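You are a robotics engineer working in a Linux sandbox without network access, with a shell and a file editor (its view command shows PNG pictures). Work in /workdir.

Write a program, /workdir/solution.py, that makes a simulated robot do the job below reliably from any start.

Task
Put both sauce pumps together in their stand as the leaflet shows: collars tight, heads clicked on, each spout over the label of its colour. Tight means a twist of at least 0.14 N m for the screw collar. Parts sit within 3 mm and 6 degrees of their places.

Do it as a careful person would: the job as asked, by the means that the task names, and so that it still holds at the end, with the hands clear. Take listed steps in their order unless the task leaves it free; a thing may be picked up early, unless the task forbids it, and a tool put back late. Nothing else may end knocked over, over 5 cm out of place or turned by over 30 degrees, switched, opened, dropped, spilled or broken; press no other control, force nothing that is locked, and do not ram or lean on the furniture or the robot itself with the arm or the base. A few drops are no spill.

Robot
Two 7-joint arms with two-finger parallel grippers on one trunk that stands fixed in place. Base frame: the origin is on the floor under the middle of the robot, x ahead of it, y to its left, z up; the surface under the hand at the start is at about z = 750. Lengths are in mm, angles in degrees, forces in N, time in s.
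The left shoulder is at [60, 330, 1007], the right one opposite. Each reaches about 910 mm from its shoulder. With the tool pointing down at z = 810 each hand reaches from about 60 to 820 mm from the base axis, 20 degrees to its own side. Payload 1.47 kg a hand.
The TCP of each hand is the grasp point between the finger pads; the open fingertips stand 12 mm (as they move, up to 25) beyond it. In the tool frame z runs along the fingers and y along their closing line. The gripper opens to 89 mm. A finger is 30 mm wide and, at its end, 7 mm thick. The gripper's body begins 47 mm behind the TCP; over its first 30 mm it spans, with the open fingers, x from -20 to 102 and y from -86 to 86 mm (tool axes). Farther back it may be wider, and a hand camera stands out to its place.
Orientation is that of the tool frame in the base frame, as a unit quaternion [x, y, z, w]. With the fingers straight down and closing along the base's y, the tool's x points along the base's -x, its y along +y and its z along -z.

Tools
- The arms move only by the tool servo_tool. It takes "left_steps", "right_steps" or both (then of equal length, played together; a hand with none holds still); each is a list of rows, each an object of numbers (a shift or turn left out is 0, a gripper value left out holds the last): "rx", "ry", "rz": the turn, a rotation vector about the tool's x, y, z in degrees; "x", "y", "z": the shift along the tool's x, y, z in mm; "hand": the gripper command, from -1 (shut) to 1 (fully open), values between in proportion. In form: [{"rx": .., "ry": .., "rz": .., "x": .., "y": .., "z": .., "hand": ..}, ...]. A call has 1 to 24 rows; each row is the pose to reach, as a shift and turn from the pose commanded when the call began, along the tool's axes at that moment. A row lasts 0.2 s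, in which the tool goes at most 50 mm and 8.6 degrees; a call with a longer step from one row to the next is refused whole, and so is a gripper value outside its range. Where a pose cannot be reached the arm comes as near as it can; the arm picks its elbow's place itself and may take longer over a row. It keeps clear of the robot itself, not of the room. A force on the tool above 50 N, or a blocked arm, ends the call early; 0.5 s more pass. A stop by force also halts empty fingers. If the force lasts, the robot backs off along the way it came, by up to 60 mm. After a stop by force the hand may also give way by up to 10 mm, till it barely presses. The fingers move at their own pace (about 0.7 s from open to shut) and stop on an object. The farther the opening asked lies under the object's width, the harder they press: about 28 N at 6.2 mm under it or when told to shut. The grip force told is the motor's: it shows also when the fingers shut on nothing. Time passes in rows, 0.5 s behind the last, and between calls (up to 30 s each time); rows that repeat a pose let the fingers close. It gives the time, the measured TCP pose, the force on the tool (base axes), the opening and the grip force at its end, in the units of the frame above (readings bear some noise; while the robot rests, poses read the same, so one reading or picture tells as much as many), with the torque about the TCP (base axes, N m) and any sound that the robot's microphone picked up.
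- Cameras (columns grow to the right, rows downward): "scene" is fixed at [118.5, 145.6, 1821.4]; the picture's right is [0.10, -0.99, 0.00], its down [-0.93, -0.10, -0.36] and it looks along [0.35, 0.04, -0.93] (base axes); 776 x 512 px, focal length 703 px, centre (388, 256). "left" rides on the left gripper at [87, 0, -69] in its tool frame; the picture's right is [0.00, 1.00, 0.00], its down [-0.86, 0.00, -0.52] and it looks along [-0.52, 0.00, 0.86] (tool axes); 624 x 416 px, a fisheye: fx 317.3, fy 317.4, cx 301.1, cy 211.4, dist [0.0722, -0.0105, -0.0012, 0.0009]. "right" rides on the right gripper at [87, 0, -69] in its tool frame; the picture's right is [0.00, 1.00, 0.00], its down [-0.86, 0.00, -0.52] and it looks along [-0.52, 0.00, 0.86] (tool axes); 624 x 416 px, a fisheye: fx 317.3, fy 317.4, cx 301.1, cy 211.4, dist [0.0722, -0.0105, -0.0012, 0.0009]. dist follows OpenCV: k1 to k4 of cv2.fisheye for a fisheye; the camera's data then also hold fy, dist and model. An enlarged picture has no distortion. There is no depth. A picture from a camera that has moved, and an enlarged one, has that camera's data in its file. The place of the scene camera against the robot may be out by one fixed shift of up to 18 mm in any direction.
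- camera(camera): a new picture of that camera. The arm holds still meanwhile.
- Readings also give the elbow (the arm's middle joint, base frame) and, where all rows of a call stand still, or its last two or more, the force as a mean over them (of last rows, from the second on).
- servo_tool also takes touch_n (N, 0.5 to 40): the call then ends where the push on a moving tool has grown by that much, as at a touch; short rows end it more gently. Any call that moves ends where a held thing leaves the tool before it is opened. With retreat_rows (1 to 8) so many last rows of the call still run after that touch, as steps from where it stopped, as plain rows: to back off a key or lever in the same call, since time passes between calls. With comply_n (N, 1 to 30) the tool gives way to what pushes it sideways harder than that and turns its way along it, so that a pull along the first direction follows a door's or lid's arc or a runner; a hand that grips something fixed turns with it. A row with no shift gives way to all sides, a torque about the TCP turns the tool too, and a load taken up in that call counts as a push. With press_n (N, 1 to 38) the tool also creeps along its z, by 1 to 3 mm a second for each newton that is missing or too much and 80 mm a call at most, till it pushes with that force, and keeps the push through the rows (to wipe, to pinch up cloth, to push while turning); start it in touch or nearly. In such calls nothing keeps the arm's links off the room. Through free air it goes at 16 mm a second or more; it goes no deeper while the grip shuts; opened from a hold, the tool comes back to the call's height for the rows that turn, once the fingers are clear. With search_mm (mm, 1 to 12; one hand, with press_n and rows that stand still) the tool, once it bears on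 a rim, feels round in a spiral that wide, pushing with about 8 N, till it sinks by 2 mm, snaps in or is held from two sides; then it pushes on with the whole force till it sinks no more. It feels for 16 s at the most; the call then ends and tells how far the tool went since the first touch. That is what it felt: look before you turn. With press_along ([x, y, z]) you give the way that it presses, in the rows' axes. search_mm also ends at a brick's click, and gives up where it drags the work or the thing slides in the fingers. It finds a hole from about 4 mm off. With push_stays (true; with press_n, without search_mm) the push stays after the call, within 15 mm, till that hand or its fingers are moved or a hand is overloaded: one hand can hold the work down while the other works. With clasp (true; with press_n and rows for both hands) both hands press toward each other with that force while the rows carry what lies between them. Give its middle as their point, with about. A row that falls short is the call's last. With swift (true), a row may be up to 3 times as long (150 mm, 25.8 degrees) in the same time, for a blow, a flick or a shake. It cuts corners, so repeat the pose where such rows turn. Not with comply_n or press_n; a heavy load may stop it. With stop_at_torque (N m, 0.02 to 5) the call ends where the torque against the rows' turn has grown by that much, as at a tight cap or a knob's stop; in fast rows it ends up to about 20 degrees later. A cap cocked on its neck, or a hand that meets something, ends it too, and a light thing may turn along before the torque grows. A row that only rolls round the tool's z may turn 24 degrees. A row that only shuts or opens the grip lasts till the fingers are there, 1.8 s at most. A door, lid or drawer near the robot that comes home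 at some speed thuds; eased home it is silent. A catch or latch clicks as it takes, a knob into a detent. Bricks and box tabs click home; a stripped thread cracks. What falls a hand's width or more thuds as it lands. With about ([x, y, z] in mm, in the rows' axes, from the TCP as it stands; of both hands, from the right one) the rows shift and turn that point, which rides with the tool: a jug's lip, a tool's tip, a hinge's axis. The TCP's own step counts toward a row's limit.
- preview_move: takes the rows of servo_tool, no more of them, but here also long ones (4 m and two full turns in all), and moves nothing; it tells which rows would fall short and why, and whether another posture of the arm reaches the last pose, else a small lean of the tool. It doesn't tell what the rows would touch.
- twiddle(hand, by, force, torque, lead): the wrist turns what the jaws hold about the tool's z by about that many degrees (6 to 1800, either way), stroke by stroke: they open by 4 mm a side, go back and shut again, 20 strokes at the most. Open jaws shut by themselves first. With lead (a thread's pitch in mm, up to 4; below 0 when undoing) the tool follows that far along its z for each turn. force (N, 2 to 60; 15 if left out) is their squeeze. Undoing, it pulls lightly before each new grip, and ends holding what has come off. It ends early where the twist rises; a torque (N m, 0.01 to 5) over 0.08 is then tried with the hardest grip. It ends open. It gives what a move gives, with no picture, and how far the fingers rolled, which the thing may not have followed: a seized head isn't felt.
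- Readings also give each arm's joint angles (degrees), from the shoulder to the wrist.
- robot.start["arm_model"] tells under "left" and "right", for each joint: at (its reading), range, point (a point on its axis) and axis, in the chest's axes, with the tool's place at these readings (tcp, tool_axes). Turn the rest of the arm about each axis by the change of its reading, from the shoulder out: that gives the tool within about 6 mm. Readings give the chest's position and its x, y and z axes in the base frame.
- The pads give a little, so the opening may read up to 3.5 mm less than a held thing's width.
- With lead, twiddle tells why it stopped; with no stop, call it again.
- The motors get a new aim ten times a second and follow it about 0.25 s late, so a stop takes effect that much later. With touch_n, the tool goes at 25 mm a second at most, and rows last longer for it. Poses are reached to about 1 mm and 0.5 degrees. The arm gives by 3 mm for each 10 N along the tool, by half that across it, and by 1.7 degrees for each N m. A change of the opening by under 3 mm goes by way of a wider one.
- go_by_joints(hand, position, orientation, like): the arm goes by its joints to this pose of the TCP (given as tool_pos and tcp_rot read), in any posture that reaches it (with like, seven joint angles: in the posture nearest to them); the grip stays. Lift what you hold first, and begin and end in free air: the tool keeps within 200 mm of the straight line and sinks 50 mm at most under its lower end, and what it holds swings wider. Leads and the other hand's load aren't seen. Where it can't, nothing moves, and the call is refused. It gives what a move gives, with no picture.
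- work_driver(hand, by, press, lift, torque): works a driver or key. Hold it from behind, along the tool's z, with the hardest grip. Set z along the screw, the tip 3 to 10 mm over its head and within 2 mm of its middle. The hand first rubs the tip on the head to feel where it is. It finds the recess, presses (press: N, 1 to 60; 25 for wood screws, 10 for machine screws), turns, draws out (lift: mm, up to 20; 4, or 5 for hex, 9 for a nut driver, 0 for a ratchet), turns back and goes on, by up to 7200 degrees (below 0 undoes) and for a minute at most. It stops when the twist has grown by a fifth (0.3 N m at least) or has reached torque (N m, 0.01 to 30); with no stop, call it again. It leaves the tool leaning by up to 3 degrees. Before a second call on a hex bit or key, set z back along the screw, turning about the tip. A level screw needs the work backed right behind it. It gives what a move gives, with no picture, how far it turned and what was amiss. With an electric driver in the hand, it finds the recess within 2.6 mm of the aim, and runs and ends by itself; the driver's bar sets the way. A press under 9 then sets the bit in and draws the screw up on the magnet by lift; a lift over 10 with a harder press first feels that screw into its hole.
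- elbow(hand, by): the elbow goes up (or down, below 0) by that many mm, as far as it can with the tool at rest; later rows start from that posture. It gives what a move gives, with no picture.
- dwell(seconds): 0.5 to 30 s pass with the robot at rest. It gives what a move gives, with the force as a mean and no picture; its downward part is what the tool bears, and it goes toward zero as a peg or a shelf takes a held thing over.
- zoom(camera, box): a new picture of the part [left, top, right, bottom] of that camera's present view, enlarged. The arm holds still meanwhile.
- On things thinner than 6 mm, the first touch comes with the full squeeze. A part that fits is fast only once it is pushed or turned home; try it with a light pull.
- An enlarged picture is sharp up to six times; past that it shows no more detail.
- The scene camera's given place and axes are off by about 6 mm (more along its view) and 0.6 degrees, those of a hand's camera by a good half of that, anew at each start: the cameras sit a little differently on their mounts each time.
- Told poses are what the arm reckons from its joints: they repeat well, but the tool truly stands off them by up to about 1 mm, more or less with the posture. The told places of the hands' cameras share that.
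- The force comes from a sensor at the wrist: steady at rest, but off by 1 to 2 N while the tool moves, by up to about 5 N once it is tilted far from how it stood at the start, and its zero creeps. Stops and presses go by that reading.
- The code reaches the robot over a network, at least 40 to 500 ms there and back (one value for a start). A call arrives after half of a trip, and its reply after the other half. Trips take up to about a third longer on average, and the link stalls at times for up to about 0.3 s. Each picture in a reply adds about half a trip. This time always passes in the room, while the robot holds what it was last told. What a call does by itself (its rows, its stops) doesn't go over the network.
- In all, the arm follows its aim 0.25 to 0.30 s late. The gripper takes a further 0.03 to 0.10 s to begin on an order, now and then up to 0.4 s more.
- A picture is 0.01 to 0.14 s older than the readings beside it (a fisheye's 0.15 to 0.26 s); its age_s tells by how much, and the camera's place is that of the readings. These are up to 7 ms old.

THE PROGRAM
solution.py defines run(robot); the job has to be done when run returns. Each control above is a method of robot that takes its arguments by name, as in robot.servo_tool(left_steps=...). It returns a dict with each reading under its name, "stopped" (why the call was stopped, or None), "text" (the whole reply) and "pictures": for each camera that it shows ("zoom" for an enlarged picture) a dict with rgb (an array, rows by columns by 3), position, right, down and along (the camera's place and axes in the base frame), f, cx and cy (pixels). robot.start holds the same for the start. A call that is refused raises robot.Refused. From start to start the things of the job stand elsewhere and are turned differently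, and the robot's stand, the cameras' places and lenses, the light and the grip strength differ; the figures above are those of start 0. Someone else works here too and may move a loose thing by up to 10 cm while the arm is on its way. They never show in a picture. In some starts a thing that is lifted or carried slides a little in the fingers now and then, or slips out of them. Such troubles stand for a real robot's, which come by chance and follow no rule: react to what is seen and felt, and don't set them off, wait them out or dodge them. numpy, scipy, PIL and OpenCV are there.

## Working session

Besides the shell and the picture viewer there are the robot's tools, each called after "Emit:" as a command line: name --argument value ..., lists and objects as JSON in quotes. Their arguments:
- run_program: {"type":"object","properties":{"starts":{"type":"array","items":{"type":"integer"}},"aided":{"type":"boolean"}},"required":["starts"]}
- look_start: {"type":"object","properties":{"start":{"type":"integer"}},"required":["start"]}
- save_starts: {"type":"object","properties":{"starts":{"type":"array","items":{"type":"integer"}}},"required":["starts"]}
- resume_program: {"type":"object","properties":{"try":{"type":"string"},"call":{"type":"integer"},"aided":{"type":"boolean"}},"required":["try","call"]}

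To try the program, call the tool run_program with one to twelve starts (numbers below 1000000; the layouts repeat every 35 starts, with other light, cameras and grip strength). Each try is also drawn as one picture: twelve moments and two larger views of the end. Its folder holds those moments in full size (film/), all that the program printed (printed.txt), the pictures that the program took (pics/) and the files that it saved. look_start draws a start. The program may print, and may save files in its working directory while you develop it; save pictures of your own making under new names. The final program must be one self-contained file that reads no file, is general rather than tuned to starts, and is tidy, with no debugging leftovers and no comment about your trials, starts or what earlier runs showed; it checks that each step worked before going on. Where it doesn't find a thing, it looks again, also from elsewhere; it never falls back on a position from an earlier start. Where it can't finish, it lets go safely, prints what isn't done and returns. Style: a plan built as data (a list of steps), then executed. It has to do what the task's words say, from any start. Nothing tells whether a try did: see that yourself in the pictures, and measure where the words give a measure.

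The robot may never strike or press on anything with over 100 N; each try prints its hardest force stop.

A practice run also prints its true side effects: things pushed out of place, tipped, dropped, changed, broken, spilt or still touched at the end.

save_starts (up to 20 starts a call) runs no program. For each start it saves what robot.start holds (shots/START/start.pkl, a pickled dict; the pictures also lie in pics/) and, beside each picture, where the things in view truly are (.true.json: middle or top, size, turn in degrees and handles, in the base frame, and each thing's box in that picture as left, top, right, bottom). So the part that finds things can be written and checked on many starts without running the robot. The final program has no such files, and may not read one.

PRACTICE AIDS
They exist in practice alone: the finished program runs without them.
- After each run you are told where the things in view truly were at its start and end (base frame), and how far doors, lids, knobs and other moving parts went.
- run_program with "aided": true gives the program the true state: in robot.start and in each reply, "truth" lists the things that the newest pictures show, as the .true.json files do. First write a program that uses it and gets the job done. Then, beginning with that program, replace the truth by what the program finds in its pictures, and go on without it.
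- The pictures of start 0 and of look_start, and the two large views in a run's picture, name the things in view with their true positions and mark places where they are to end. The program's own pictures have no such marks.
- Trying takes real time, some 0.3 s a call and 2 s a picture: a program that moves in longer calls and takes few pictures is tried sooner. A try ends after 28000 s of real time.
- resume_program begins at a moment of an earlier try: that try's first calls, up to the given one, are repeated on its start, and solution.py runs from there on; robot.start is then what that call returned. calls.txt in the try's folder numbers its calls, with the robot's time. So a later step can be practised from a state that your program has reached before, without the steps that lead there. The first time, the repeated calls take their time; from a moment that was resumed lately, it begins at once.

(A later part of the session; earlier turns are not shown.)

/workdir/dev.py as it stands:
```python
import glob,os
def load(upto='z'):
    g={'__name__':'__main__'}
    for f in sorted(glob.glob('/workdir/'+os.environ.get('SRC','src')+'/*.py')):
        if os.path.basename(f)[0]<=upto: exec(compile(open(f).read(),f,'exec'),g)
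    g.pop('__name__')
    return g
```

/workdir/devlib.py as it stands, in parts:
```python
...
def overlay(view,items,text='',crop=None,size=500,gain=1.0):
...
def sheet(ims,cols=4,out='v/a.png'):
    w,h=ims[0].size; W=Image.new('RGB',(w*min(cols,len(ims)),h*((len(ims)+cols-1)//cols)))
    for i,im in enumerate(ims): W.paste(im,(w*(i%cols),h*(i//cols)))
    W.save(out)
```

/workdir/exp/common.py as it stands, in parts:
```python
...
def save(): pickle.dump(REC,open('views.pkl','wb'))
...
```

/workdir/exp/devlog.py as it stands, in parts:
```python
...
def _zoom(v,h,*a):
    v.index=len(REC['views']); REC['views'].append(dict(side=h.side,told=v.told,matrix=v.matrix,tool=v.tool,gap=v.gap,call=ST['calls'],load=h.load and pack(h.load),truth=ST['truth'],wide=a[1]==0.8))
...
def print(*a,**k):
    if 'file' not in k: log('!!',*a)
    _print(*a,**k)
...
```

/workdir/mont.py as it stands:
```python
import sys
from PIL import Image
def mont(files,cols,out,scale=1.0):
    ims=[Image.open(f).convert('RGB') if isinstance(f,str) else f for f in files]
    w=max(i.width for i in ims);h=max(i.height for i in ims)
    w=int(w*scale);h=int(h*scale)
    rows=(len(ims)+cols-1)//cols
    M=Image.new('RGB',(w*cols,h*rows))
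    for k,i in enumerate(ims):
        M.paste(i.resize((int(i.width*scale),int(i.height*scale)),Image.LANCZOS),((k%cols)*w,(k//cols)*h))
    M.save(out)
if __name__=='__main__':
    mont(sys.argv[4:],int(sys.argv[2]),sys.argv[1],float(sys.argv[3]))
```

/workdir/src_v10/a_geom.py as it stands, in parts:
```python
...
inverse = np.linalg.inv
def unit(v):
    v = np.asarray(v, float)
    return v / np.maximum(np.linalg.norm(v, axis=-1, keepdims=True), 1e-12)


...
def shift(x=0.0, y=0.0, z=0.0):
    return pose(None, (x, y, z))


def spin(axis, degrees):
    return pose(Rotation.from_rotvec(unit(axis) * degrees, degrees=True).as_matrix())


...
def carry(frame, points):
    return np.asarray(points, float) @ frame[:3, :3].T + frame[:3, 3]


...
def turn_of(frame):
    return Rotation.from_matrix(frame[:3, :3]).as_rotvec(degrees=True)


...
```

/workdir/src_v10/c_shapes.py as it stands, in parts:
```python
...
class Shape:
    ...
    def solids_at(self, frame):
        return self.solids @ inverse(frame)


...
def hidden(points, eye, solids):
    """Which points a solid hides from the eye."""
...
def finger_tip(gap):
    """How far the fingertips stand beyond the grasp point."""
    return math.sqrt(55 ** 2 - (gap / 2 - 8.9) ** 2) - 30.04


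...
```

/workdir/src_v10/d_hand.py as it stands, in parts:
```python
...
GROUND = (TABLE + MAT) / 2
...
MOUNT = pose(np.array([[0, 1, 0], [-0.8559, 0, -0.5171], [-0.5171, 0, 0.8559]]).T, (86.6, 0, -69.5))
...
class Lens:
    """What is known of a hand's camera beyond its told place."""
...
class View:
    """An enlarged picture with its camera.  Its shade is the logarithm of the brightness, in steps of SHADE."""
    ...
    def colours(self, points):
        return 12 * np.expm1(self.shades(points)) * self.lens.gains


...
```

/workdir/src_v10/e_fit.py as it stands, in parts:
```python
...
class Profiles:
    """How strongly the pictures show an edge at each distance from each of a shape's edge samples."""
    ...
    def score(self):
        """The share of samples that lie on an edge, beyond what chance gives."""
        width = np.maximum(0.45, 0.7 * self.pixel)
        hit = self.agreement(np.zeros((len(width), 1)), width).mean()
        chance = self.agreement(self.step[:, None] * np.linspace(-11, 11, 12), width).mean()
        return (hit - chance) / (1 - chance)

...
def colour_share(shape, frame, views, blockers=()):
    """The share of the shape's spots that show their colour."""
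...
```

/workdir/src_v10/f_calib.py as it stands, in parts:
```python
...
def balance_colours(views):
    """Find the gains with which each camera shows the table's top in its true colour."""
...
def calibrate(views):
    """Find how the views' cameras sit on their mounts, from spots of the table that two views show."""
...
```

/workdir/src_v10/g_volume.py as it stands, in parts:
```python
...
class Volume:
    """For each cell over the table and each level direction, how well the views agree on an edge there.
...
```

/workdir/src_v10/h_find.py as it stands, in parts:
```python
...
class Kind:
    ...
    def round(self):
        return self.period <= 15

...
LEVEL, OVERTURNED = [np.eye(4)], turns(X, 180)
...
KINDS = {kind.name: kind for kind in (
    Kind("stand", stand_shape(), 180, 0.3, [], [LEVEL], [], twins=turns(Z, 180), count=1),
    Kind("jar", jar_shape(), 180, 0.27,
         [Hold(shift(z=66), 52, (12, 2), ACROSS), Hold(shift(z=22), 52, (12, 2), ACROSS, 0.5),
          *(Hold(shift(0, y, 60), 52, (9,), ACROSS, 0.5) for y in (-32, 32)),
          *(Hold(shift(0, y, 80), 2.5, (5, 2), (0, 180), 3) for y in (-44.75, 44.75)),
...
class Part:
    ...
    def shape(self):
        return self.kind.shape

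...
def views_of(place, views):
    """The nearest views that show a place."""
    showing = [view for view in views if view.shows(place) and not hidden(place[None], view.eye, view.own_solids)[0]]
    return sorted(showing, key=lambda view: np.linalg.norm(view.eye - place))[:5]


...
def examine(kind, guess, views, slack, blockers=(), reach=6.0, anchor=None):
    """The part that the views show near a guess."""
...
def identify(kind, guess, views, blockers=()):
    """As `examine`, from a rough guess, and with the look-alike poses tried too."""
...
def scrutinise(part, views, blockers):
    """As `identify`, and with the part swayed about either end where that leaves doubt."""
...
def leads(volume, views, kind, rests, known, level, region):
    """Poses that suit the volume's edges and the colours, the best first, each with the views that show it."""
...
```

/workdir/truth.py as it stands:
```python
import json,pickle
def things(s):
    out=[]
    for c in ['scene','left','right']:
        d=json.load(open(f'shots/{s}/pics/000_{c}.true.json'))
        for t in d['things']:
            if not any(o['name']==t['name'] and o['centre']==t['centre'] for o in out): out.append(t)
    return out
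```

```bash
cd /workdir && export OMP_NUM_THREADS=1 OPENBLAS_NUM_THREADS=1 PYTHONPATH=.:$PYTHONPATH; cat > t_near.py <<'E'
import sys,glob,os,json,numpy as np
from PIL import Image,ImageDraw
run=sys.argv[1]; P=np.array(eval(sys.argv[2]),float); half=float(sys.argv[3]) if len(sys.argv)>3 else 30
out=[]
for f in sorted(glob.glob(f'runs/{run}/pics/*_zoom.json'),key=lambda f:int(os.path.basename(f).split('_')[0])):
    d=json.load(open(f)); v=P-d['position']; z=v@d['along']
    if z<20: continue
    x,y=d['cx']+d['f']*(v@d['right'])/z,d['cy']+d['f']*(v@d['down'])/z
    if 10<x<614 and 10<y<614: out.append((f,x,y,d['f']/z,d['f']))
print(len(out),[(os.path.basename(o[0])[:-10],round(o[4])) for o in out])
out=sorted(out,key=lambda o:-o[3])[:24]; out.sort(key=lambda o:int(os.path.basename(o[0]).split('_')[0]))
W=Image.new('RGB',(6*240,240*((len(out)+5)//6)))
for i,(f,x,y,s,_) in enumerate(out):
    im=Image.open(f[:-4]+'png').convert('RGB').crop((int(x-half*s),int(y-half*s),int(x+half*s),int(y+half*s))).resize((240,240),Image.BICUBIC)
    ImageDraw.Draw(im).text((4,4),os.path.basename(f)[:-10],fill=(255,255,0),font_size=16); W.paste(im,(240*(i%6),240*(i//6)))
W.save('v/near.png')
E
python3 t_near.py 033_start700015 "438,-239,773" 35
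```

```text
63 [('027', 359), ('031', 359), ('034', 359), ('038', 359), ('041', 359), ('045', 359), ('052', 359), ('055', 359), ('067', 359), ('083', 1384), ('087', 1926), ('090', 1926), ('094', 359), ('097', 359), ('111', 359), ('140', 1926), ('143', 1926), ('194', 338), ('317', 548), ('418', 359), ('421', 359), ('424', 359), ('428', 359), ('431', 359), ('434', 359), ('437', 359), ('440', 1926), ('443', 1926), ('446', 359), ('462', 359), ('468', 359), ('489', 1926), ('492', 1926), ('550', 359), ('553', 359), ('556', 359), ('559', 359), ('563', 359), ('566', 359), ('569', 359), ('572', 359), ('575', 1926), ('578', 1926), ('595', 359), ('602', 359), ('620', 359), ('631', 1929), ('634', 1926), ('646', 359), ('649', 359), ('652', 359), ('655', 359), ('658', 359), ('662', 359), ('665', 359), ('712', 1945), ('715', 1926), ('718', 359), ('721', 359), ('733', 359), ('750', 359), ('754', 1926), ('757', 1926)]
```

View /workdir/v/near.png

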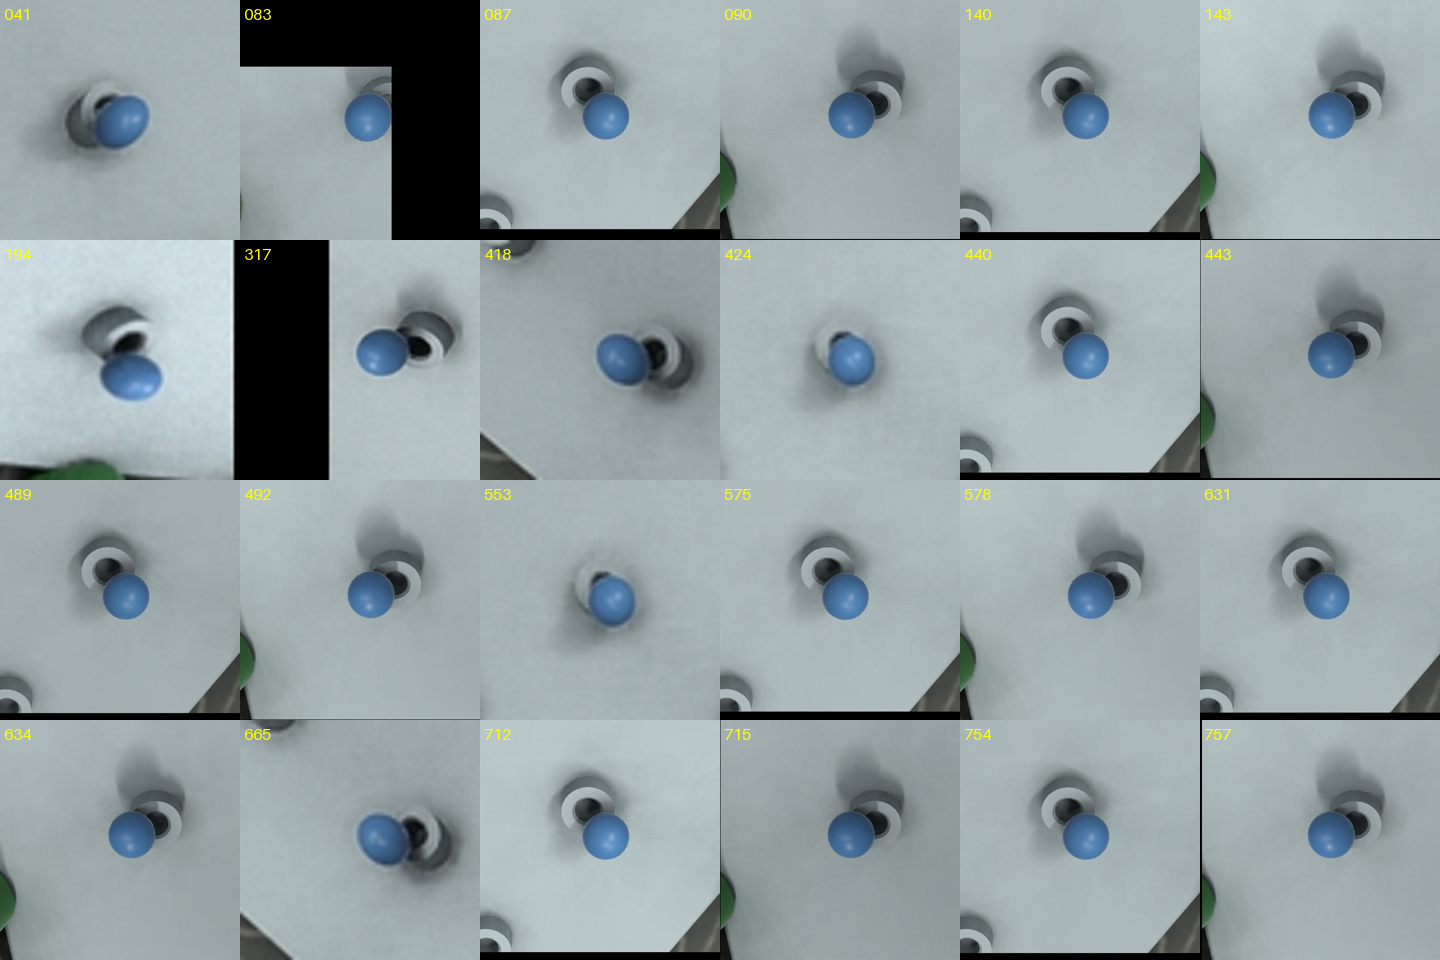

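```bash
cd /workdir && export OMP_NUM_THREADS=1 OPENBLAS_NUM_THREADS=1 PYTHONPATH=.:$PYTHONPATH; cat >> devlib.py <<'E'
class Plain:
    """views of a run without dev logging, by picture number"""
    def __init__(s,name):
        s.name=name; P=f'runs/{name}/pics/'
        s.lens={k:Lens(dict(json.load(open(P+f'000_{k}.json')),rgb=np.zeros((416,624,3)))) for k in('left','right')}
        s.nums=sorted(int(os.path.basename(f).split('_')[0]) for f in glob.glob(P+'*_zoom.png')); s.cache={}; s.P=P
    def data(s,n): return json.load(open(s.P+f'{n:03d}_zoom.json'))
    def view(s,n,side,gap=0):
        if n not in s.cache:
            d=s.data(n); d['rgb']=np.array(Image.open(s.P+f'{n:03d}_zoom.png').convert('RGB'))
            v=View(d,s.lens[side],None,gap); v.tool=v.told@inverse(MOUNT); v.file=s.P+f'{n:03d}_zoom.png'; v.n=n; s.cache[n]=v
        return s.cache[n]
E
cat src/e_fit.py src/f_calib.py; python3 - <<'E'
from devlib import *
R=Plain('033_start700015')
for n in R.nums[:48]:
    d=R.data(n); print(n,d['position'],d['f'],d['cx'],d['cy'])
E
```

```text
# ---------------------------------------------------------------- fitting shapes to pictures

def outline_from(shape, frame, eye, blockers, steepest=0.15):
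    """The edge samples seen from the eye: their hubs, places, directions and normals."""
    hubs, ways = carry(frame, shape.edges[:, :3]), shape.edges[:, 3:6] @ frame[:3, :3].T
    across = np.cross(ways, unit(hubs - eye))
    normals = unit(across)
    places = hubs + normals * shape.edges[:, 6:]
    seen = np.linalg.norm(across, axis=1) > steepest
    solids = np.vstack([shape.solids_at(frame), blockers])
    if len(solids):
        seen &= ~hidden(places, eye, solids)
    return hubs[seen], places[seen], np.cross(unit(hubs - eye), normals)[seen], normals[seen]


def in_the_way(blockers, eye, shape, frame):
    """The solids of those other parts that may hide this shape."""
    ray = np.linspace(carry(frame, shape.middle), eye, 24)
    solids = [part.shape.solids_at(part.frame) for part in blockers
              if np.linalg.norm(ray - part.middle, axis=1).min() < shape.radius + part.shape.radius]
    return np.vstack([shape.solids[:0], *solids])


class Profiles:
    """How strongly the pictures show an edge at each distance from each of a shape's edge samples."""

    HALF = 14

    def __init__(self, shape, frame, views, blockers, reach):
        ticks = np.arange(-self.HALF - 1, self.HALF + 2)
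        rows = []
        for view in views:
            solids = np.vstack([view.own_solids, in_the_way(blockers, view.eye, shape, frame)])
            hubs, places, ways, normals = outline_from(shape, frame, view.eye, solids)
            inside = view.shows(places)
            if inside.sum() < 6 or shape.obliqueness(carry(inverse(frame), view.eye)) < shape.blind:
                continue
            hubs, places, ways, normals = hubs[inside], places[inside], ways[inside], normals[inside]
            pixel = np.median(view.project(places)[1]) / view.matrix[0, 0]
            step = max(0.6 * pixel, reach / self.HALF)
            along = np.array([-1, 0, 1]) * max(1.3 * pixel, 0.5)
            grid = (places[:, None, None] + step * ticks[:, None, None] * normals[:, None, None]
                    + along[:, None] * ways[:, None, None])
            shade = view.shades(grid)
            slopes = shade[:, 2:] - shade[:, :-2]
            slope = np.linalg.norm(slopes.mean(axis=2), axis=-1)
            unevenness = np.linalg.norm(slopes[:, :, 0] - slopes[:, :, 2], axis=-1)
            clarity = slope ** 2 / (slope ** 2 + FAINT ** 2 + 0.5 * unevenness ** 2)
            rows.append((hubs, normals, np.full(len(hubs), step), np.full(len(hubs), pixel), slope, clarity))
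        if not rows:
            raise Trouble("it is out of sight")
        self.hubs, self.normals, self.step, self.pixel, slope, clarity = (np.concatenate(c) for c in zip(*rows))
        before, here, after = slope[:, :-2], slope[:, 1:-1], slope[:, 2:]
        peak = (here > before) & (here >= after)
        between = 0.5 * (after - before) / np.maximum(2 * here - before - after, 1e-6)
        strength = clarity[:, 1:-1] * peak
        best = np.argsort(-strength, axis=1)[:, :6]
        self.strength = np.take_along_axis(strength, best, axis=1)
        self.offset = np.take_along_axis(ticks[2:-2] + between * peak, best, axis=1) * self.step[:, None]

    def levers(self, anchor):
        """How far each sample goes along its normal for a shift or turn in the anchor's axes."""
        turn = anchor[:3, :3]
        return np.hstack([self.normals @ turn, np.radians(np.cross(self.hubs - anchor[:3, 3], self.normals)) @ turn])

    def agreement(self, moves, width):
        """For each sample moved by each of `moves`, how well it meets an edge."""
        miss = (self.offset[:, None] - moves[:, :, None]) / width[:, None, None]
        return (self.strength[:, None] * np.exp(-0.5 * miss ** 2)).max(axis=2)

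    def score(self):
        """The share of samples that lie on an edge, beyond what chance gives."""
        width = np.maximum(0.45, 0.7 * self.pixel)
        hit = self.agreement(np.zeros((len(width), 1)), width).mean()
        chance = self.agreement(self.step[:, None] * np.linspace(-11, 11, 12), width).mean()
        return (hit - chance) / (1 - chance)

    def best_guess(self, levers, slack):
        """Of many moves within the slack, the one that meets the most edges."""
        ticks = np.arange(-self.HALF, self.HALF + 1)
        table = self.agreement(self.step[:, None] * ticks, 1.6 * self.step)
        table[:, [0, -1]] = table.mean(axis=1, keepdims=True)
        tries = SCATTER * np.minimum(slack, 0.6 * self.HALF * self.step.min() / (np.abs(levers).max(axis=0) + 1e-9))
        index = np.clip(np.rint(levers @ tries.T / self.step[:, None]), -self.HALF, self.HALF).astype(int)
        return tries[np.take_along_axis(table, index + self.HALF, axis=1).sum(axis=0).argmax()]

    def settle(self, levers, move, so_far, slack, widths):
        """The move that lays the samples on the edges nearest to them."""
        for width in widths:
            width = np.maximum(width, 0.6 * self.pixel)[:, None]
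            weights = self.strength * np.exp(-0.5 * ((self.offset - (levers @ move)[:, None]) / width) ** 2)
            weights /= (weights.sum(axis=1, keepdims=True) + 0.2) * (0.5 + self.pixel[:, None]) ** 2 * 4
            normal = levers.T @ (levers * weights.sum(axis=1, keepdims=True)) + np.diag(slack ** -2.0)
            move = np.linalg.solve(normal, levers.T @ (weights * self.offset).sum(axis=1) - so_far / slack ** 2)
        return move


FAINT = 0.07
SCATTER = np.random.default_rng(0).normal(size=(900, 6)) * np.linspace(0, 1, 900)[:, None] ** 0.3


def fit(shape, guess, views, slack, blockers=(), reach=6.0, anchor=None):
    """The pose near the guess that the pictures show.

    `slack` is how far the guess may be out along and about the anchor's axes.
    """
    anchor = shift(*carry(guess, shape.middle)) if anchor is None else anchor
    slack, total, frame = np.asarray(slack, float), np.zeros(6), guess
    for span, widths in ((reach, (0.2, 0.17, 0.14, 0.12, 0.1)), (reach / 2, (0.3, 0.25, 0.2, 0.15, 0.12, 0.1)),
                         (2.0, (0.25, 0.2, 0.17, 0.15))):
        profiles = Profiles(shape, frame, views, blockers, span)
        levers = profiles.levers(anchor @ shift(*total[:3]))
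        move = profiles.best_guess(levers, slack) if frame is guess else np.zeros(6)
        total = total + profiles.settle(levers, move, total, slack, span * np.array(widths))
        frame = anchor @ nudge(total) @ inverse(anchor) @ guess
    return frame


COLOURS = {
    "red": lambda r, g, b: r > 1.6 * np.maximum(g, b),
    "green": lambda r, g, b: g > 1.3 * np.maximum(r, b),
    "blue": lambda r, g, b: (b > 1.35 * r) & (b > 1.1 * g),
    "white": lambda r, g, b: (g > 90) & (np.abs(r - b) < 0.16 * g),
    "black": lambda r, g, b: (g < 115) & (np.abs(r - g) < 0.25 * g + 5),
    "steel": lambda r, g, b: np.abs(r - g) < 0.25 * g + 5,
}


def colour_share(shape, frame, views, blockers=()):
    """The share of the shape's spots that show their colour."""
    right = []
    for view, (colour, spots) in itertools.product(views, shape.spots.items()):
        spots = carry(frame, spots)
        solids = np.vstack([view.own_solids, shape.solids_at(frame), in_the_way(blockers, view.eye, shape, frame)])
        spots = spots[view.shows(spots) & ~hidden(spots + 0.3 * unit(view.eye - spots), view.eye, solids)]
        if len(spots):
            right.extend(COLOURS[colour](*view.colours(spots).T))
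    return np.mean(right) if right else 0.5


# ---------------------------------------------------------------- the cameras' true places

class Grain:
    """The fine pattern of the table's top in a view, and where it is clear of other things."""

    SPAN = 400

    def __init__(self, view):
        self.corner, size = np.rint(view.eye[:2]).astype(int) - self.SPAN, (2 * self.SPAN,) * 2
        self.to_ray = inverse(view.matrix) @ view.plane_map((0, 0))
        grey = view.flatten(12 * np.expm1(SHADE * view.shade[..., 1]), self.corner, size)
        xs, ys = np.meshgrid(*(np.arange(-self.SPAN, self.SPAN),) * 2)
        usable = (view.flatten(view.clear, self.corner, size) > 0) & (np.hypot(xs, ys) < self.SPAN - 20)
        smooth = cv2.GaussianBlur(grey, (0, 0), 4)
        usable &= np.abs(smooth - np.percentile(smooth[usable], 30)) < 35
        self.pattern = ((cv2.GaussianBlur(grey, (0, 0), 1.0) - smooth) / (smooth + 10)).astype(np.float16)
        usable = np.argwhere(cv2.erode(usable.astype(np.uint8), np.ones((49, 49))).T) + self.corner
        self.spots = set(map(tuple, usable[(usable % 20 == 0).all(axis=1)]))

    def patch(self, spot, half):
        x, y = spot - self.corner
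        return self.pattern[y - half:y + half + 1, x - half:x + half + 1].astype(np.float32)


def match_patch(first, second, spot, search):
    """How far the pattern round a spot lies shifted in another view, or None."""
    likeness = cv2.matchTemplate(second.patch(spot, 20 + search), first.patch(spot, 20), cv2.TM_CCOEFF_NORMED)
    _, best, _, (a, b) = cv2.minMaxLoc(likeness)
    if best < 0.6 or min(a, b) < 1 or max(a, b) >= 2 * search:
        return None
    r = likeness[b - 1:b + 2, a - 1:a + 2]
    twist = (r[0, 0] + r[2, 2] - r[0, 2] - r[2, 0]) / 4
    curvature = np.array([[r[1, 0] + r[1, 2] - 2 * best, twist], [twist, r[0, 1] + r[2, 1] - 2 * best]])
    if np.linalg.eigvalsh(curvature).max() > -0.02:
        return None
    return [a - search, b - search] - np.linalg.solve(curvature, [(r[1, 2] - r[1, 0]) / 2, (r[2, 1] - r[0, 1]) / 2])


def matching_rays(views, search):
    """Pairs of views, and in each the ray to the same spot of the table."""
    pairs, rays = [], []
    for (i, first), (j, second) in itertools.combinations(enumerate(map(Grain, views)), 2):
        for spot in first.spots & second.spots:
            found = match_patch(first, second, spot, search)
            if found is not None:
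                pairs.append((i, j))
                rays.append((first.to_ray @ (*spot, 1), second.to_ray @ (*(spot + found), 1)))
    return np.array(pairs), np.array(rays)


MARBLE = np.array([68, 68, 65.6])


def balance_colours(views):
    """Find the gains with which each camera shows the table's top in its true colour."""
    for lens in {view.lens for view in views}:
        shades = np.vstack([view.shade[::6, ::6][view.clear[::6, ::6] > 0] for view in views if view.lens is lens])
        low, high = np.percentile(shades[:, 1], (15, 45))
        seen = 12 * np.expm1(SHADE * shades[(shades[:, 1] >= low) & (shades[:, 1] <= high)].mean(axis=0))
        lens.gains = MARBLE / seen


def calibrate(views):
    """Find how the views' cameras sit on their mounts, from spots of the table that two views show."""
    lenses = list({view.lens: None for view in views})
    which = np.array([lenses.index(view.lens) for view in views])
    told = np.array([view.told for view in views])

    def misses(offsets, pairs, rays):
        frames = (told @ np.array([nudge(six) for six in offsets.reshape(-1, 6)])[which])[pairs]
        ways, eyes = np.einsum("nkij,nkj->nki", frames[..., :3, :3], rays), frames[..., :3, 3]
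        spots = eyes[..., :2] + ways[..., :2] * (TABLE - eyes[..., 2:]) / ways[..., 2:]
        restraint = offsets * np.tile([0.1] * 3 + [1] * 3, len(lenses))
        return np.concatenate([(spots[:, 0] - spots[:, 1]).ravel(), restraint])

    for search in (16, 4):
        pairs, rays = matching_rays(views, search)
        if len(pairs) < 30:
            return
        found = optimize.least_squares(misses, np.zeros(6 * len(lenses)), loss="soft_l1", f_scale=0.4,
                                       args=(pairs, rays))
        for number, (lens, six) in enumerate(zip(lenses, found.x.reshape(-1, 6))):
            lens.offset, lens.known = nudge(six), (which[pairs] == number).any(axis=1).sum() >= 80
6 [328.7, 176.6, 1130.9] 358.8 311.1 385.7
10 [468.5, 272.8, 1130.4] 358.8 311.1 385.7
14 [477.0, 467.6, 1130.5] 358.8 311.1 385.7
17 [298.6, 370.0, 1130.1] 358.8 311.1 385.7
21 [303.5, 575.8, 1130.5] 358.8 311.1 385.7
27 [308.6, -368.4, 1129.6] 358.8 311.1 385.7
31 [335.4, -208.5, 1130.2] 358.8 311.1 385.7
34 [481.5, -277.3, 1130.1] 358.8 311.1 385.7
38 [493.7, -491.4, 1130.2] 358.8 311.1 385.7
41 [305.8, -5.5, 1130.0] 358.8 311.1 385.7
45 [488.6, -79.6, 1129.9] 358.8 311.1 385.7
48 [664.8, -5.2, 1129.2] 358.8 311.1 385.7
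52 [636.2, -194.4, 1129.4] 358.8 311.1 385.7
55 [665.8, -394.8, 1129.5] 358.8 311.1 385.7
60 [642.2, 375.5, 1130.6] 358.8 311.1 385.7
63 [655.7, 198.9, 1130.9] 358.8 311.1 385.7
67 [479.7, 93.6, 1130.5] 358.8 311.1 385.7
72 [662.2, -484.0, 1022.2] 1945.3 293.6 526.1
76 [676.0, -250.2, 1022.3] 1923.8 284.3 524.1
79 [439.6, -388.5, 1033.1] 1268.5 305.8 473.1
83 [403.5, -158.2, 1033.6] 1384.2 314.6 468.6
87 [512.8, -343.2, 1019.0] 1926.5 290.8 530.4
90 [459.4, -115.3, 1019.0] 1926.5 296.7 524.0
94 [140.0, -80.4, 1190.1] 358.8 311.1 385.7
97 [334.8, -553.1, 1189.9] 358.8 311.1 385.7
101 [466.3, -675.2, 1190.6] 358.8 311.1 385.7
104 [670.2, -573.6, 1190.0] 358.8 311.1 385.7
107 [837.6, -484.8, 1190.0] 358.8 311.1 385.7
111 [815.1, -273.0, 1189.9] 358.8 311.1 385.7
114 [809.3, -83.8, 1190.0] 358.8 311.1 385.7
119 [506.2, 678.3, 1190.7] 358.8 311.1 385.7
122 [637.6, 592.1, 1190.8] 358.8 311.1 385.7
125 [810.0, 488.6, 1191.0] 358.8 311.1 385.7
129 [799.2, 273.5, 1190.9] 358.8 311.1 385.7
132 [813.4, 90.6, 1190.8] 358.8 311.1 385.7
135 [168.2, 81.8, 1190.8] 358.8 311.1 385.7
140 [513.0, -342.9, 1019.8] 1926.5 296.7 515.0
143 [458.6, -116.2, 1019.2] 1926.5 296.7 530.4
149 [613.0, 244.4, 1019.3] 908.1 296.0 435.4
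152 [613.7, 246.3, 943.0] 615.8 302.5 277.3
162 [576.6, 126.2, 990.1] 334.7 300.8 302.5
167 [631.2, 128.9, 972.1] 495.9 305.7 255.3
173 [633.6, 129.2, 992.7] 813.9 304.9 387.8
180 [768.2, 416.2, 1004.9] 903.4 304.2 437.5
183 [758.6, 418.7, 930.2] 612.6 296.5 276.4
194 [584.7, 34.8, 1014.0] 337.6 299.9 302.5
198 [638.4, 39.4, 954.2] 399.5 305.1 217.3
204 [638.5, 41.5, 973.7] 740.2 310.7 343.4
```

```bash
cd /workdir && export OMP_NUM_THREADS=1 OPENBLAS_NUM_THREADS=1 PYTHONPATH=.:$PYTHONPATH; cat > t_b15.py <<'E'
from devlib import *
R=Plain('033_start700015')
left=[6,10,14,17,21,60,63,67]; right=[27,31,34,38,41,45,48,52,55]
V=[R.view(n,'left') for n in left]+[R.view(n,'right') for n in right]
calibrate(V); balance_colours(V)
print([(l.offset[:3,3],turn_of(l.offset),l.gains) for l in R.lens.values()])
vol=Volume(V); kind=KINDS['ball']; P=np.array([438,-239,773.])
C=[R.view(87,'right'),R.view(90,'right')]
for frame,near in leads(vol,V,kind,LEVEL,[],GROUND,None):
    p=identify(kind,frame,near,[])
    print('lead',Part(kind,frame).middle,'->',p.middle,round(p.belief,2))
    if np.linalg.norm(p.middle-P)<30:
        s=scrutinise(p,C,[]); print('   close',s.middle,s.belief,'afar',examine(kind,s.frame,views_of(s.middle,V),(1,1,1.5,1,1,1),[],4).belief)
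f=shift(*(P-(0,0,7)))
p=identify(kind,f,views_of(P,V),[]); print('true wide',p.middle,p.belief)
p=identify(kind,f,C,[]); print('true close',p.middle,p.belief)
E
python3 t_b15.py; grep -n "def ball_shape" -A12 src/c_shapes.py
```

```text
[(array([-2.27, -2.74,  1.13]), array([ 0.05, -0.01, -0.26]), array([0.94, 0.92, 0.93])), (array([-1.17,  0.69, -5.14]), array([-0.27, -0.35, -0.05]), array([1.02, 1.01, 1.06]))]
lead [ 625.95 -365.07  761.  ] -> [ 626.48 -364.8   758.77] 1.58
lead [ 443.95 -239.07  761.  ] -> [ 444.12 -239.65  755.18] 0.85
   close [ 444.65 -240.04  757.18] 0.3016049672080469 afar 0.7484563925192697
true wide [ 438.61 -238.4   772.97] 2.122714069622621
true close [ 438.74 -238.47  774.1 ] 2.5636134306353835
172:def ball_shape():
173-    shape = Shape().post(5, 2.5, 11.5, False).post(7, 6.5, 7.5, False).post(2, 0, 14, False)
174-    shape.curve(np.tile(7 * Z, (16, 1)), circle(32)[:16], 7)
175-    return shape.paint("blue", sleeve(6.2, 3.5, 10.5), sleeve(3.2, 0.7, 13.3))
176-
177-
178-def spring_shape():
179-    shape = Shape().post(9.3, 0, 62, False)
180-    turns = np.arange(0, 9.5, 1 / 14)
181-    rise = np.interp(turns, (0, 0.75, 8.75, 9.5), (0.6, 1.8, 60.2, 61.4))
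182-    coil = np.column_stack([8.7 * np.cos(2 * math.pi * turns), 8.7 * np.sin(2 * math.pi * turns), rise])
183-    shape.solids, shape.blind = shape.solids[:0], 12.0
184-    return shape.curve(coil, np.gradient(coil, axis=0), 0.63).paint("steel", coil[::3])
```

```bash
cd /workdir && export OMP_NUM_THREADS=1 OPENBLAS_NUM_THREADS=1 PYTHONPATH=.:$PYTHONPATH; python3 - <<'E'
from devlib import *
R=Plain('033_start700030')
rows=[]
for n in R.nums:
    d=R.data(n); rows.append((n,d['position'],d['f'],d['cx'],d['cy']))
print(len(rows))
for r in rows[:135]: print(*r)
E
```

```text
188
6 [467.6, 271.2, 1130.5] 358.8 311.1 385.7
10 [476.2, 465.9, 1130.9] 358.8 311.1 385.7
14 [302.1, 576.0, 1130.6] 358.8 311.1 385.7
17 [296.9, 369.6, 1130.9] 358.8 311.1 385.7
21 [328.1, 175.5, 1130.8] 358.8 311.1 385.7
27 [308.0, -368.5, 1129.6] 358.8 311.1 385.7
31 [334.9, -209.2, 1129.7] 358.8 311.1 385.7
34 [480.6, -277.3, 1130.0] 358.8 311.1 385.7
38 [493.6, -491.7, 1129.9] 358.8 311.1 385.7
41 [305.5, -5.3, 1129.9] 358.8 311.1 385.7
45 [487.7, -79.7, 1130.1] 358.8 311.1 385.7
48 [663.9, -4.1, 1130.0] 358.8 311.1 385.7
52 [636.0, -194.6, 1129.5] 358.8 311.1 385.7
57 [636.6, 591.5, 1130.3] 358.8 311.1 385.7
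61 [640.6, 374.4, 1130.4] 358.8 311.1 385.7
64 [655.1, 198.1, 1130.6] 358.8 311.1 385.7
68 [792.1, 274.0, 1130.4] 358.8 311.1 385.7
71 [478.0, 92.8, 1130.8] 358.8 311.1 385.7
75 [395.9, -18.9, 1062.8] 1193.7 294.2 395.3
78 [520.0, 178.4, 1062.8] 1200.9 300.3 397.9
82 [565.8, -25.6, 1020.3] 1501.8 295.1 449.4
85 [656.6, 170.9, 1021.4] 1500.2 294.7 451.9
90 [584.1, 54.3, 1022.4] 1926.5 290.8 512.0
93 [650.1, 279.8, 1022.5] 1926.5 290.8 512.0
97 [457.3, -77.9, 1052.3] 1614.7 291.3 470.2
100 [587.7, 116.0, 1052.8] 1603.5 299.3 466.2
104 [556.8, -20.4, 1023.9] 1337.8 316.6 446.0
107 [652.1, 193.2, 1023.8] 1450.3 285.6 468.9
111 [456.6, -79.8, 1052.8] 1614.7 296.3 470.2
114 [587.6, 113.6, 1052.8] 1603.5 299.3 466.2
118 [569.7, -39.5, 1050.8] 1500.2 294.7 451.9
121 [669.4, 172.0, 1051.1] 1852.4 285.4 504.7
125 [811.7, 88.8, 1190.7] 358.8 311.1 385.7
128 [809.5, 487.6, 1190.8] 358.8 311.1 385.7
131 [828.7, 673.2, 1191.1] 358.8 311.1 385.7
134 [643.2, 765.9, 1191.1] 358.8 311.1 385.7
138 [505.9, 676.5, 1191.0] 358.8 311.1 385.7
141 [496.4, 859.1, 1191.2] 358.8 311.1 385.7
145 [663.8, -397.9, 1189.9] 358.8 311.1 385.7
148 [813.5, -272.2, 1190.1] 358.8 311.1 385.7
152 [808.9, -83.9, 1189.5] 358.8 311.1 385.7
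157 [595.6, -18.4, 1050.9] 1574.6 319.9 468.7
160 [442.4, 159.2, 1051.8] 1574.6 319.9 468.7
166 [612.5, 571.7, 1018.7] 902.3 294.5 445.3
169 [610.0, 573.0, 943.6] 614.8 298.9 287.4
180 [689.7, 264.0, 1023.6] 335.3 300.8 307.0
184 [699.8, 211.5, 952.2] 384.7 276.4 218.4
195 [695.2, 213.0, 974.0] 732.4 286.5 348.6
200 [600.0, 516.1, 1017.9] 901.1 301.0 446.5
203 [598.3, 515.2, 943.4] 612.0 295.4 286.3
214 [592.1, 321.2, 1023.2] 334.4 301.8 307.0
218 [587.9, 373.1, 952.9] 392.7 290.2 222.5
225 [589.2, 372.6, 973.3] 727.8 285.3 355.9
231 [475.9, 385.5, 971.0] 1124.6 300.8 510.0
234 [477.1, 388.2, 886.0] 825.4 288.6 296.0
245 [685.8, 327.4, 1013.7] 375.8 301.4 357.1
249 [678.3, 383.6, 952.1] 574.3 286.4 215.8
256 [678.7, 383.7, 1003.6] 922.5 284.7 370.3
262 [708.6, 509.1, 984.5] 1119.2 294.8 498.1
265 [707.4, 524.4, 903.8] 821.6 296.0 296.2
276 [601.2, 254.8, 988.1] 368.6 302.5 360.4
280 [602.1, 201.5, 952.4] 575.7 278.2 215.2
286 [598.8, 202.2, 1007.1] 926.8 279.7 375.4
291 [475.9, 167.4, 1057.1] 1697.1 287.2 643.5
295 [478.7, 168.4, 979.8] 1115.6 296.9 366.4
305 [688.0, 265.1, 1105.2] 522.5 300.1 358.6
309 [687.5, 270.1, 1094.4] 1164.9 288.2 88.5
328 [682.8, 309.0, 1062.9] 1939.9 278.0 385.9
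333 [695.7, 209.5, 1078.8] 1728.5 297.9 654.7
338 [772.5, 222.1, 1090.9] 358.8 311.1 385.7
341 [785.0, 354.8, 1090.6] 358.8 311.1 385.7
344 [660.7, 409.3, 1091.2] 358.8 311.1 385.7
347 [571.7, 307.9, 1090.9] 358.8 311.1 385.7
350 [640.8, 192.5, 1090.8] 358.8 311.1 385.7
354 [654.3, 70.8, 1035.2] 1076.9 327.0 459.5
359 [707.3, 297.0, 1032.5] 1016.5 306.8 395.6
365 [568.0, 248.8, 1055.6] 1682.8 278.7 635.5
368 [569.7, 249.0, 979.0] 1136.5 291.3 363.6
378 [698.6, 266.4, 1090.5] 515.4 296.9 364.0
382 [719.0, 215.9, 1052.6] 727.8 279.8 270.9
401 [721.0, 221.0, 1029.4] 1353.4 276.1 476.9
407 [672.0, 90.6, 1012.6] 1171.7 365.8 427.5
411 [683.4, 140.1, 920.8] 684.0 304.5 261.3
422 [490.1, 177.0, 832.6] 470.3 303.4 166.9
428 [503.3, 130.1, 856.6] 832.3 306.2 341.0
435 [455.3, 223.7, 1055.6] 1699.1 292.8 637.9
438 [452.2, 220.6, 980.5] 1122.7 295.2 363.2
449 [591.2, 319.1, 1087.1] 524.7 301.0 357.8
453 [588.1, 373.1, 1054.1] 739.8 290.3 255.1
461 [586.5, 373.5, 1026.2] 1353.4 285.2 472.4
466 [447.3, 120.4, 970.1] 1937.1 306.2 609.5
469 [448.1, 122.3, 889.2] 1937.1 271.6 218.4
479 [682.2, 263.6, 1012.5] 649.6 298.5 345.0
484 [447.3, 122.0, 873.5] 1889.9 271.7 -141.6
495 [491.4, 289.5, 971.1] 1918.5 284.4 600.7
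498 [493.0, 289.5, 888.0] 1937.1 271.6 211.9
509 [683.1, 263.9, 1013.2] 654.2 300.8 348.7
516 [494.3, 289.1, 871.1] 1915.9 274.6 -132.0
526 [427.2, 279.4, 970.9] 1915.9 290.8 612.7
529 [426.9, 280.9, 887.6] 1958.9 280.8 226.9
540 [682.8, 264.4, 1016.0] 658.8 298.3 354.7
547 [427.4, 280.9, 871.3] 1897.7 272.0 -105.7
557 [513.6, 130.8, 970.3] 1934.5 293.7 628.1
560 [509.3, 130.1, 888.3] 1937.1 284.6 234.0
570 [682.1, 264.2, 1015.5] 665.4 298.3 349.1
575 [509.5, 130.5, 872.5] 1915.9 274.6 -119.1
586 [391.5, 162.8, 970.3] 1915.9 296.9 606.7
589 [391.1, 161.9, 888.5] 1937.1 277.6 227.8
599 [683.8, 264.0, 1014.3] 659.4 298.3 350.1
604 [391.5, 162.5, 872.7] 1915.9 274.6 -122.6
615 [550.1, 184.7, 970.1] 1915.9 284.0 619.1
618 [548.6, 181.6, 888.9] 1958.9 280.8 233.0
628 [682.3, 264.2, 1015.3] 654.5 298.4 348.7
633 [549.1, 181.3, 873.3] 1895.1 271.6 -127.2
643 [623.0, 99.7, 970.4] 1921.1 296.8 560.7
646 [622.5, 99.2, 888.5] 1931.8 277.8 147.0
657 [681.8, 258.2, 1013.2] 669.9 298.2 317.5
662 [621.6, 99.5, 873.4] 1900.3 268.1 -213.7
672 [510.6, 115.0, 970.5] 1921.1 296.8 566.8
675 [507.7, 114.4, 889.0] 1950.7 274.3 151.9
685 [682.0, 258.2, 1013.6] 670.2 300.8 318.7
691 [508.3, 115.1, 872.8] 1897.7 274.5 -210.0
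701 [381.1, 226.3, 970.3] 1915.9 296.9 618.7
704 [380.5, 227.2, 886.7] 1934.5 284.2 212.0
713 [682.2, 264.7, 1015.5] 657.0 297.1 350.0
718 [382.4, 228.3, 871.5] 1913.3 268.2 -122.0
728 [572.9, 50.2, 948.3] 1923.8 286.9 702.0
732 [570.3, 70.1, 865.4] 1942.5 284.5 301.8
743 [695.8, 340.9, 989.9] 565.7 299.3 397.5
747 [705.3, 396.4, 954.3] 1326.4 276.6 107.7
756 [689.5, 296.3, 1037.2] 1902.8 290.6 697.8
762 [416.4, 290.7, 969.4] 1926.5 290.8 530.4
765 [416.2, 287.8, 889.4] 1948.0 274.8 126.9
777 [590.1, 245.0, 1014.9] 689.4 299.2 299.5
783 [416.4, 288.9, 873.3] 1892.5 274.6 -244.1
```

```bash
cd /workdir && export OMP_NUM_THREADS=1 OPENBLAS_NUM_THREADS=1 PYTHONPATH=.:$PYTHONPATH; python3 - <<'E'
from devlib import *
R=Plain('033_start700030')
ims=[]
for n in (466,469,479,484,509,516,540,657,662,743,747,777,783,305,309,328):
    im=Image.open(R.P+f'{n:03d}_zoom.png').convert('RGB').resize((380,380)); ImageDraw.Draw(im).text((4,4),str(n),fill=(255,255,0),font_size=18); ims.append(im)
sheet(ims,4,'v/a.png')
E
```

```text
(no output)
```

View /workdir/v/a.png

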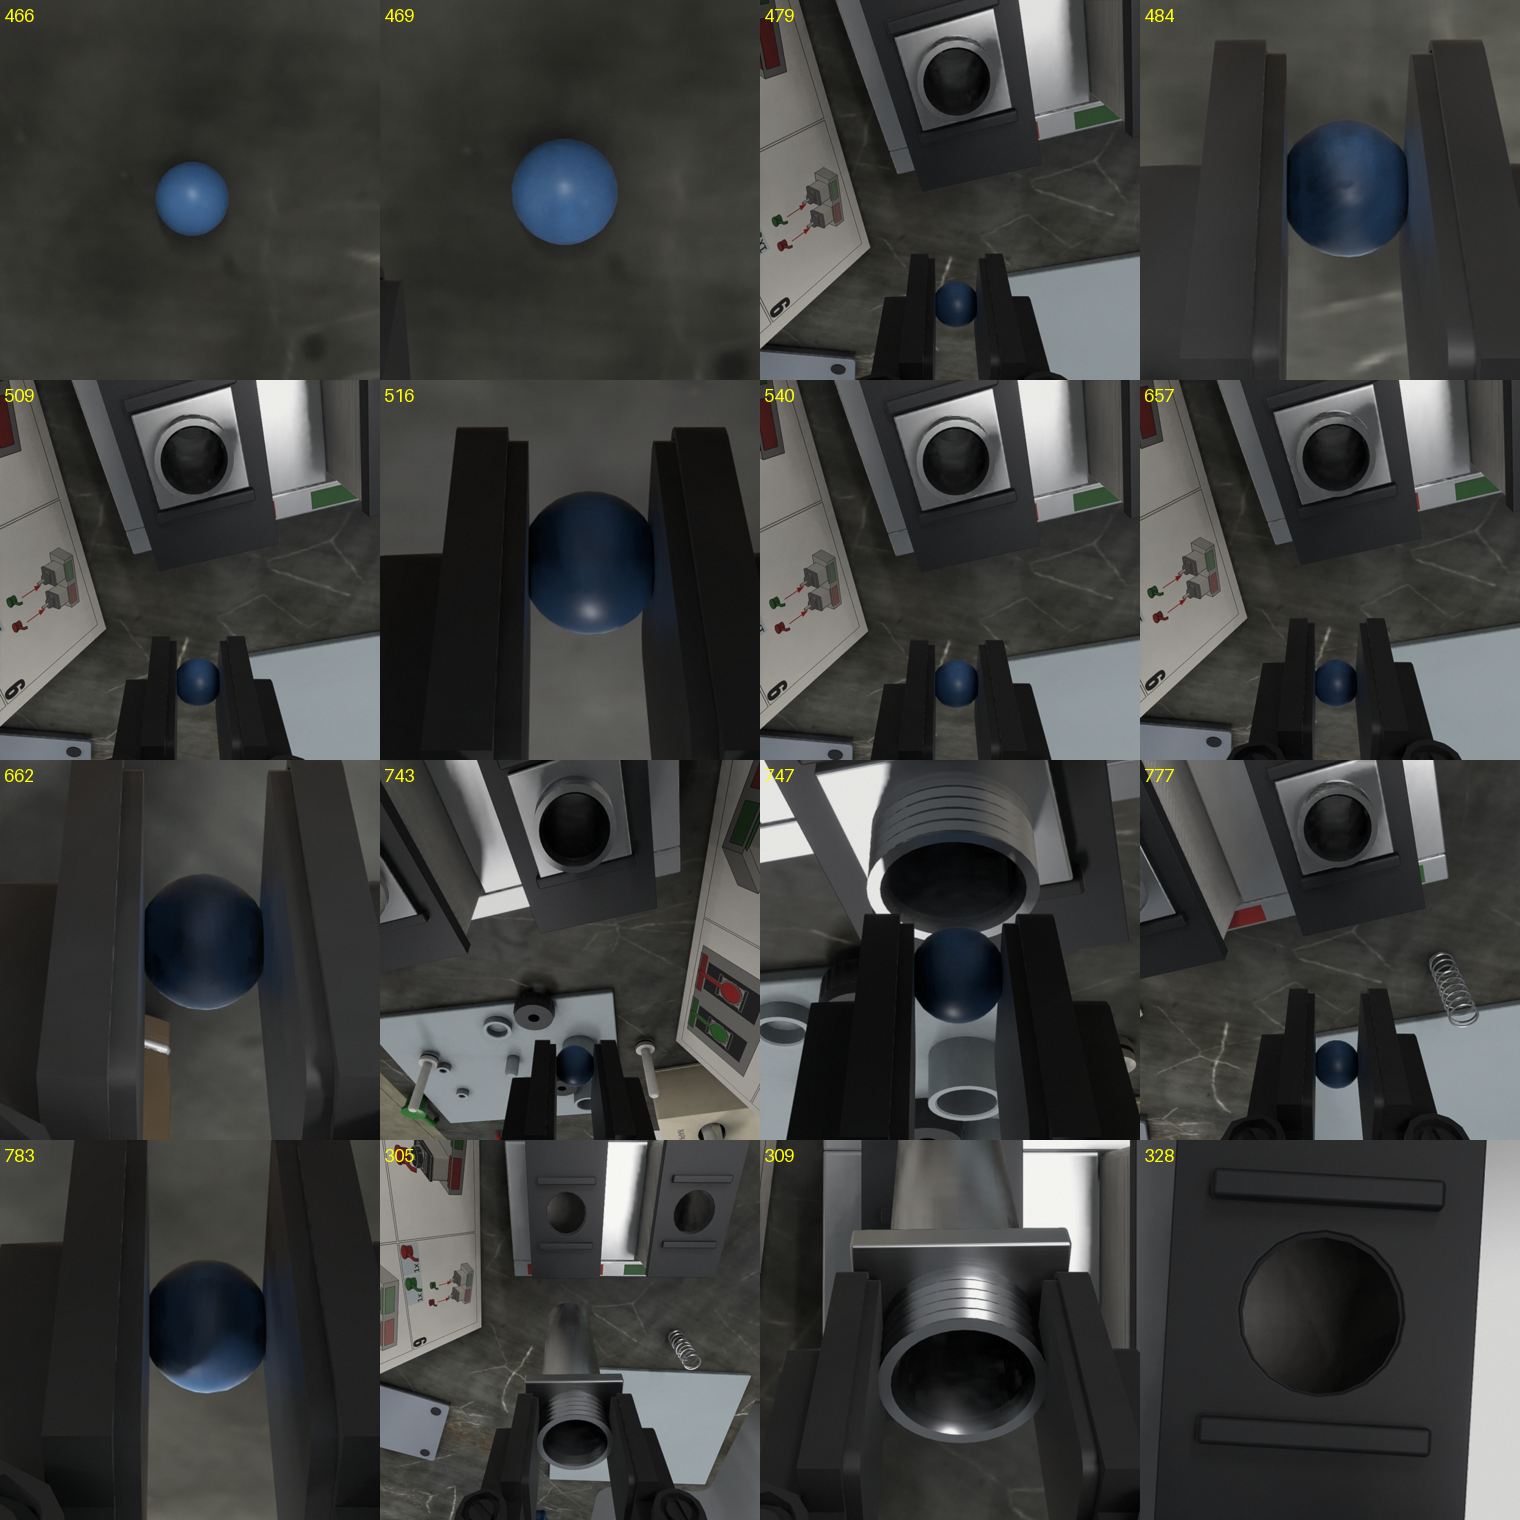

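```bash
cd /workdir && export OMP_NUM_THREADS=1 OPENBLAS_NUM_THREADS=1 PYTHONPATH=.:$PYTHONPATH; cat > t_b30.py <<'E'
from devlib import *
R=Plain('033_start700030')
left=[6,10,14,17,21,57,61,64,68,71]; right=[27,31,34,38,41,45,48,52]
V=[R.view(n,'left') for n in left]+[R.view(n,'right') for n in right]
calibrate(V); balance_colours(V)
print([(l.offset[:3,3],turn_of(l.offset),l.gains) for l in R.lens.values()])
kind=KINDS['ball']; ims=[]
for n in (479,509,540,570,657,777,743,747):
    v=R.view(n,'left',13)
    best=None
    for x in (-6,0,6,11):
      for dz in (3,5):
        f=v.tool@shift(x,0,finger_tip(14)-dz)@spin(X,180)@shift(z=-7)
        p=examine(kind,f,[v],(1.5,.4,1.2,1,3,2),(),4,v.tool@shift(z=finger_tip(13)-6))
        sc=Profiles(kind.shape,p.frame,[v],(),4.0)
        if best is None or sc.score()>best[0]: best=(sc.score(),p,len(sc.hubs))
    sc,p,k=best
    print(n,'score',round(sc,2),'n',k,'belief',round(p.belief,2),'colour',colour_share(kind.shape,p.frame,[v]),carry(inverse(v.tool),p.middle))
    sp=carry(p.frame,kind.shape.spots['blue']); sp=sp[~hidden(sp+0.3*unit(v.eye-sp),v.eye,np.vstack([v.own_solids,kind.shape.solids_at(p.frame)]))]
    print('   ',len(sp),np.median(v.colours(sp),axis=0))
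    ims.append(overlay(v,[(kind.shape,p.frame,(255,0,0))],str(n),2.5,380,1.6))
sheet(ims)
E
python3 t_b30.py; sed -n 280,325p runs/033_start700030/calls.txt | tr '\n' ';'
```

```text
[(array([-1.7 ,  0.35,  2.88]), array([ 0.23, -0.28,  0.19]), array([1.19, 1.19, 1.23])), (array([-0.1 , -1.65,  6.13]), array([-0.26,  0.12, -0.46]), array([1.04, 1.06, 1.11]))]
479 score 0.23 n 29 belief 0.78 colour 0.5714285714285714 [ 0.13 -0.03 20.01]
    28 [32.47 47.64 63.64]
509 score 0.12 n 27 belief 0.39 colour 0.5769230769230769 [ 6.84 -0.01 22.4 ]
    26 [42.93 59.11 63.64]
540 score 0.13 n 28 belief 0.45 colour 0.6785714285714286 [ 0.17  0.02 22.03]
    28 [37.49 52.73 68.05]
570 score 0.12 n 29 belief 0.41 colour 0.5714285714285714 [ 0.4  -0.03 20.18]
    28 [35.64 54.36 68.06]
657 score 0.15 n 29 belief 0.51 colour 0.6428571428571429 [-6.07 -0.02 21.89]
    28 [27.57 42.91 59.92]
777 score 0.2 n 29 belief 0.68 colour 0.6071428571428571 [-6.46 -0.03 19.62]
    28 [28.08 41.2  59.92]
743 score 0.05 n 29 belief 0.05 colour 0.17857142857142858 [-6.43 -0.   19.64]
    28 [74.14 78.2  77.63]
747 score 0.22 n 28 belief 0.7 colour 0.5384615384615384 [10.29  0.06 19.52]
    26 [21.48 31.1  43.1 ]
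280 527.3 s servo_tool;281 528.8 s servo_tool;282 529.7 s servo_tool;283 531.1 s servo_tool;284 532.0 s servo_tool;285 534.6 s servo_tool;286 535.5 s servo_tool;287 537.1 s servo_tool;288 538.1 s servo_tool;289 539.6 s servo_tool;290 540.7 s servo_tool;291 543.0 s servo_tool;292 544.0 s servo_tool;293 545.7 s servo_tool;294 546.8 s dwell;295 546.9 s zoom;296 549.4 s servo_tool;297 550.8 s go_by_joints;298 551.8 s servo_tool;299 552.9 s dwell;300 553.0 s zoom;301 554.7 s go_by_joints;302 556.0 s servo_tool;303 557.1 s dwell;304 557.2 s zoom;305 559.1 s go_by_joints;306 560.2 s dwell;307 560.3 s zoom;308 565.1 s go_by_joints;309 566.2 s dwell;310 566.3 s zoom;311 567.7 s go_by_joints;312 568.8 s dwell;313 568.9 s zoom;314 573.2 s go_by_joints;315 574.3 s dwell;316 574.4 s zoom;317 585.0 s go_by_joints;318 586.1 s dwell;319 586.3 s zoom;320 587.3 s servo_tool;321 592.3 s go_by_joints;322 593.2 s servo_tool;323 594.4 s dwell;324 594.5 s zoom;325 612.9 s servo_tool;
```

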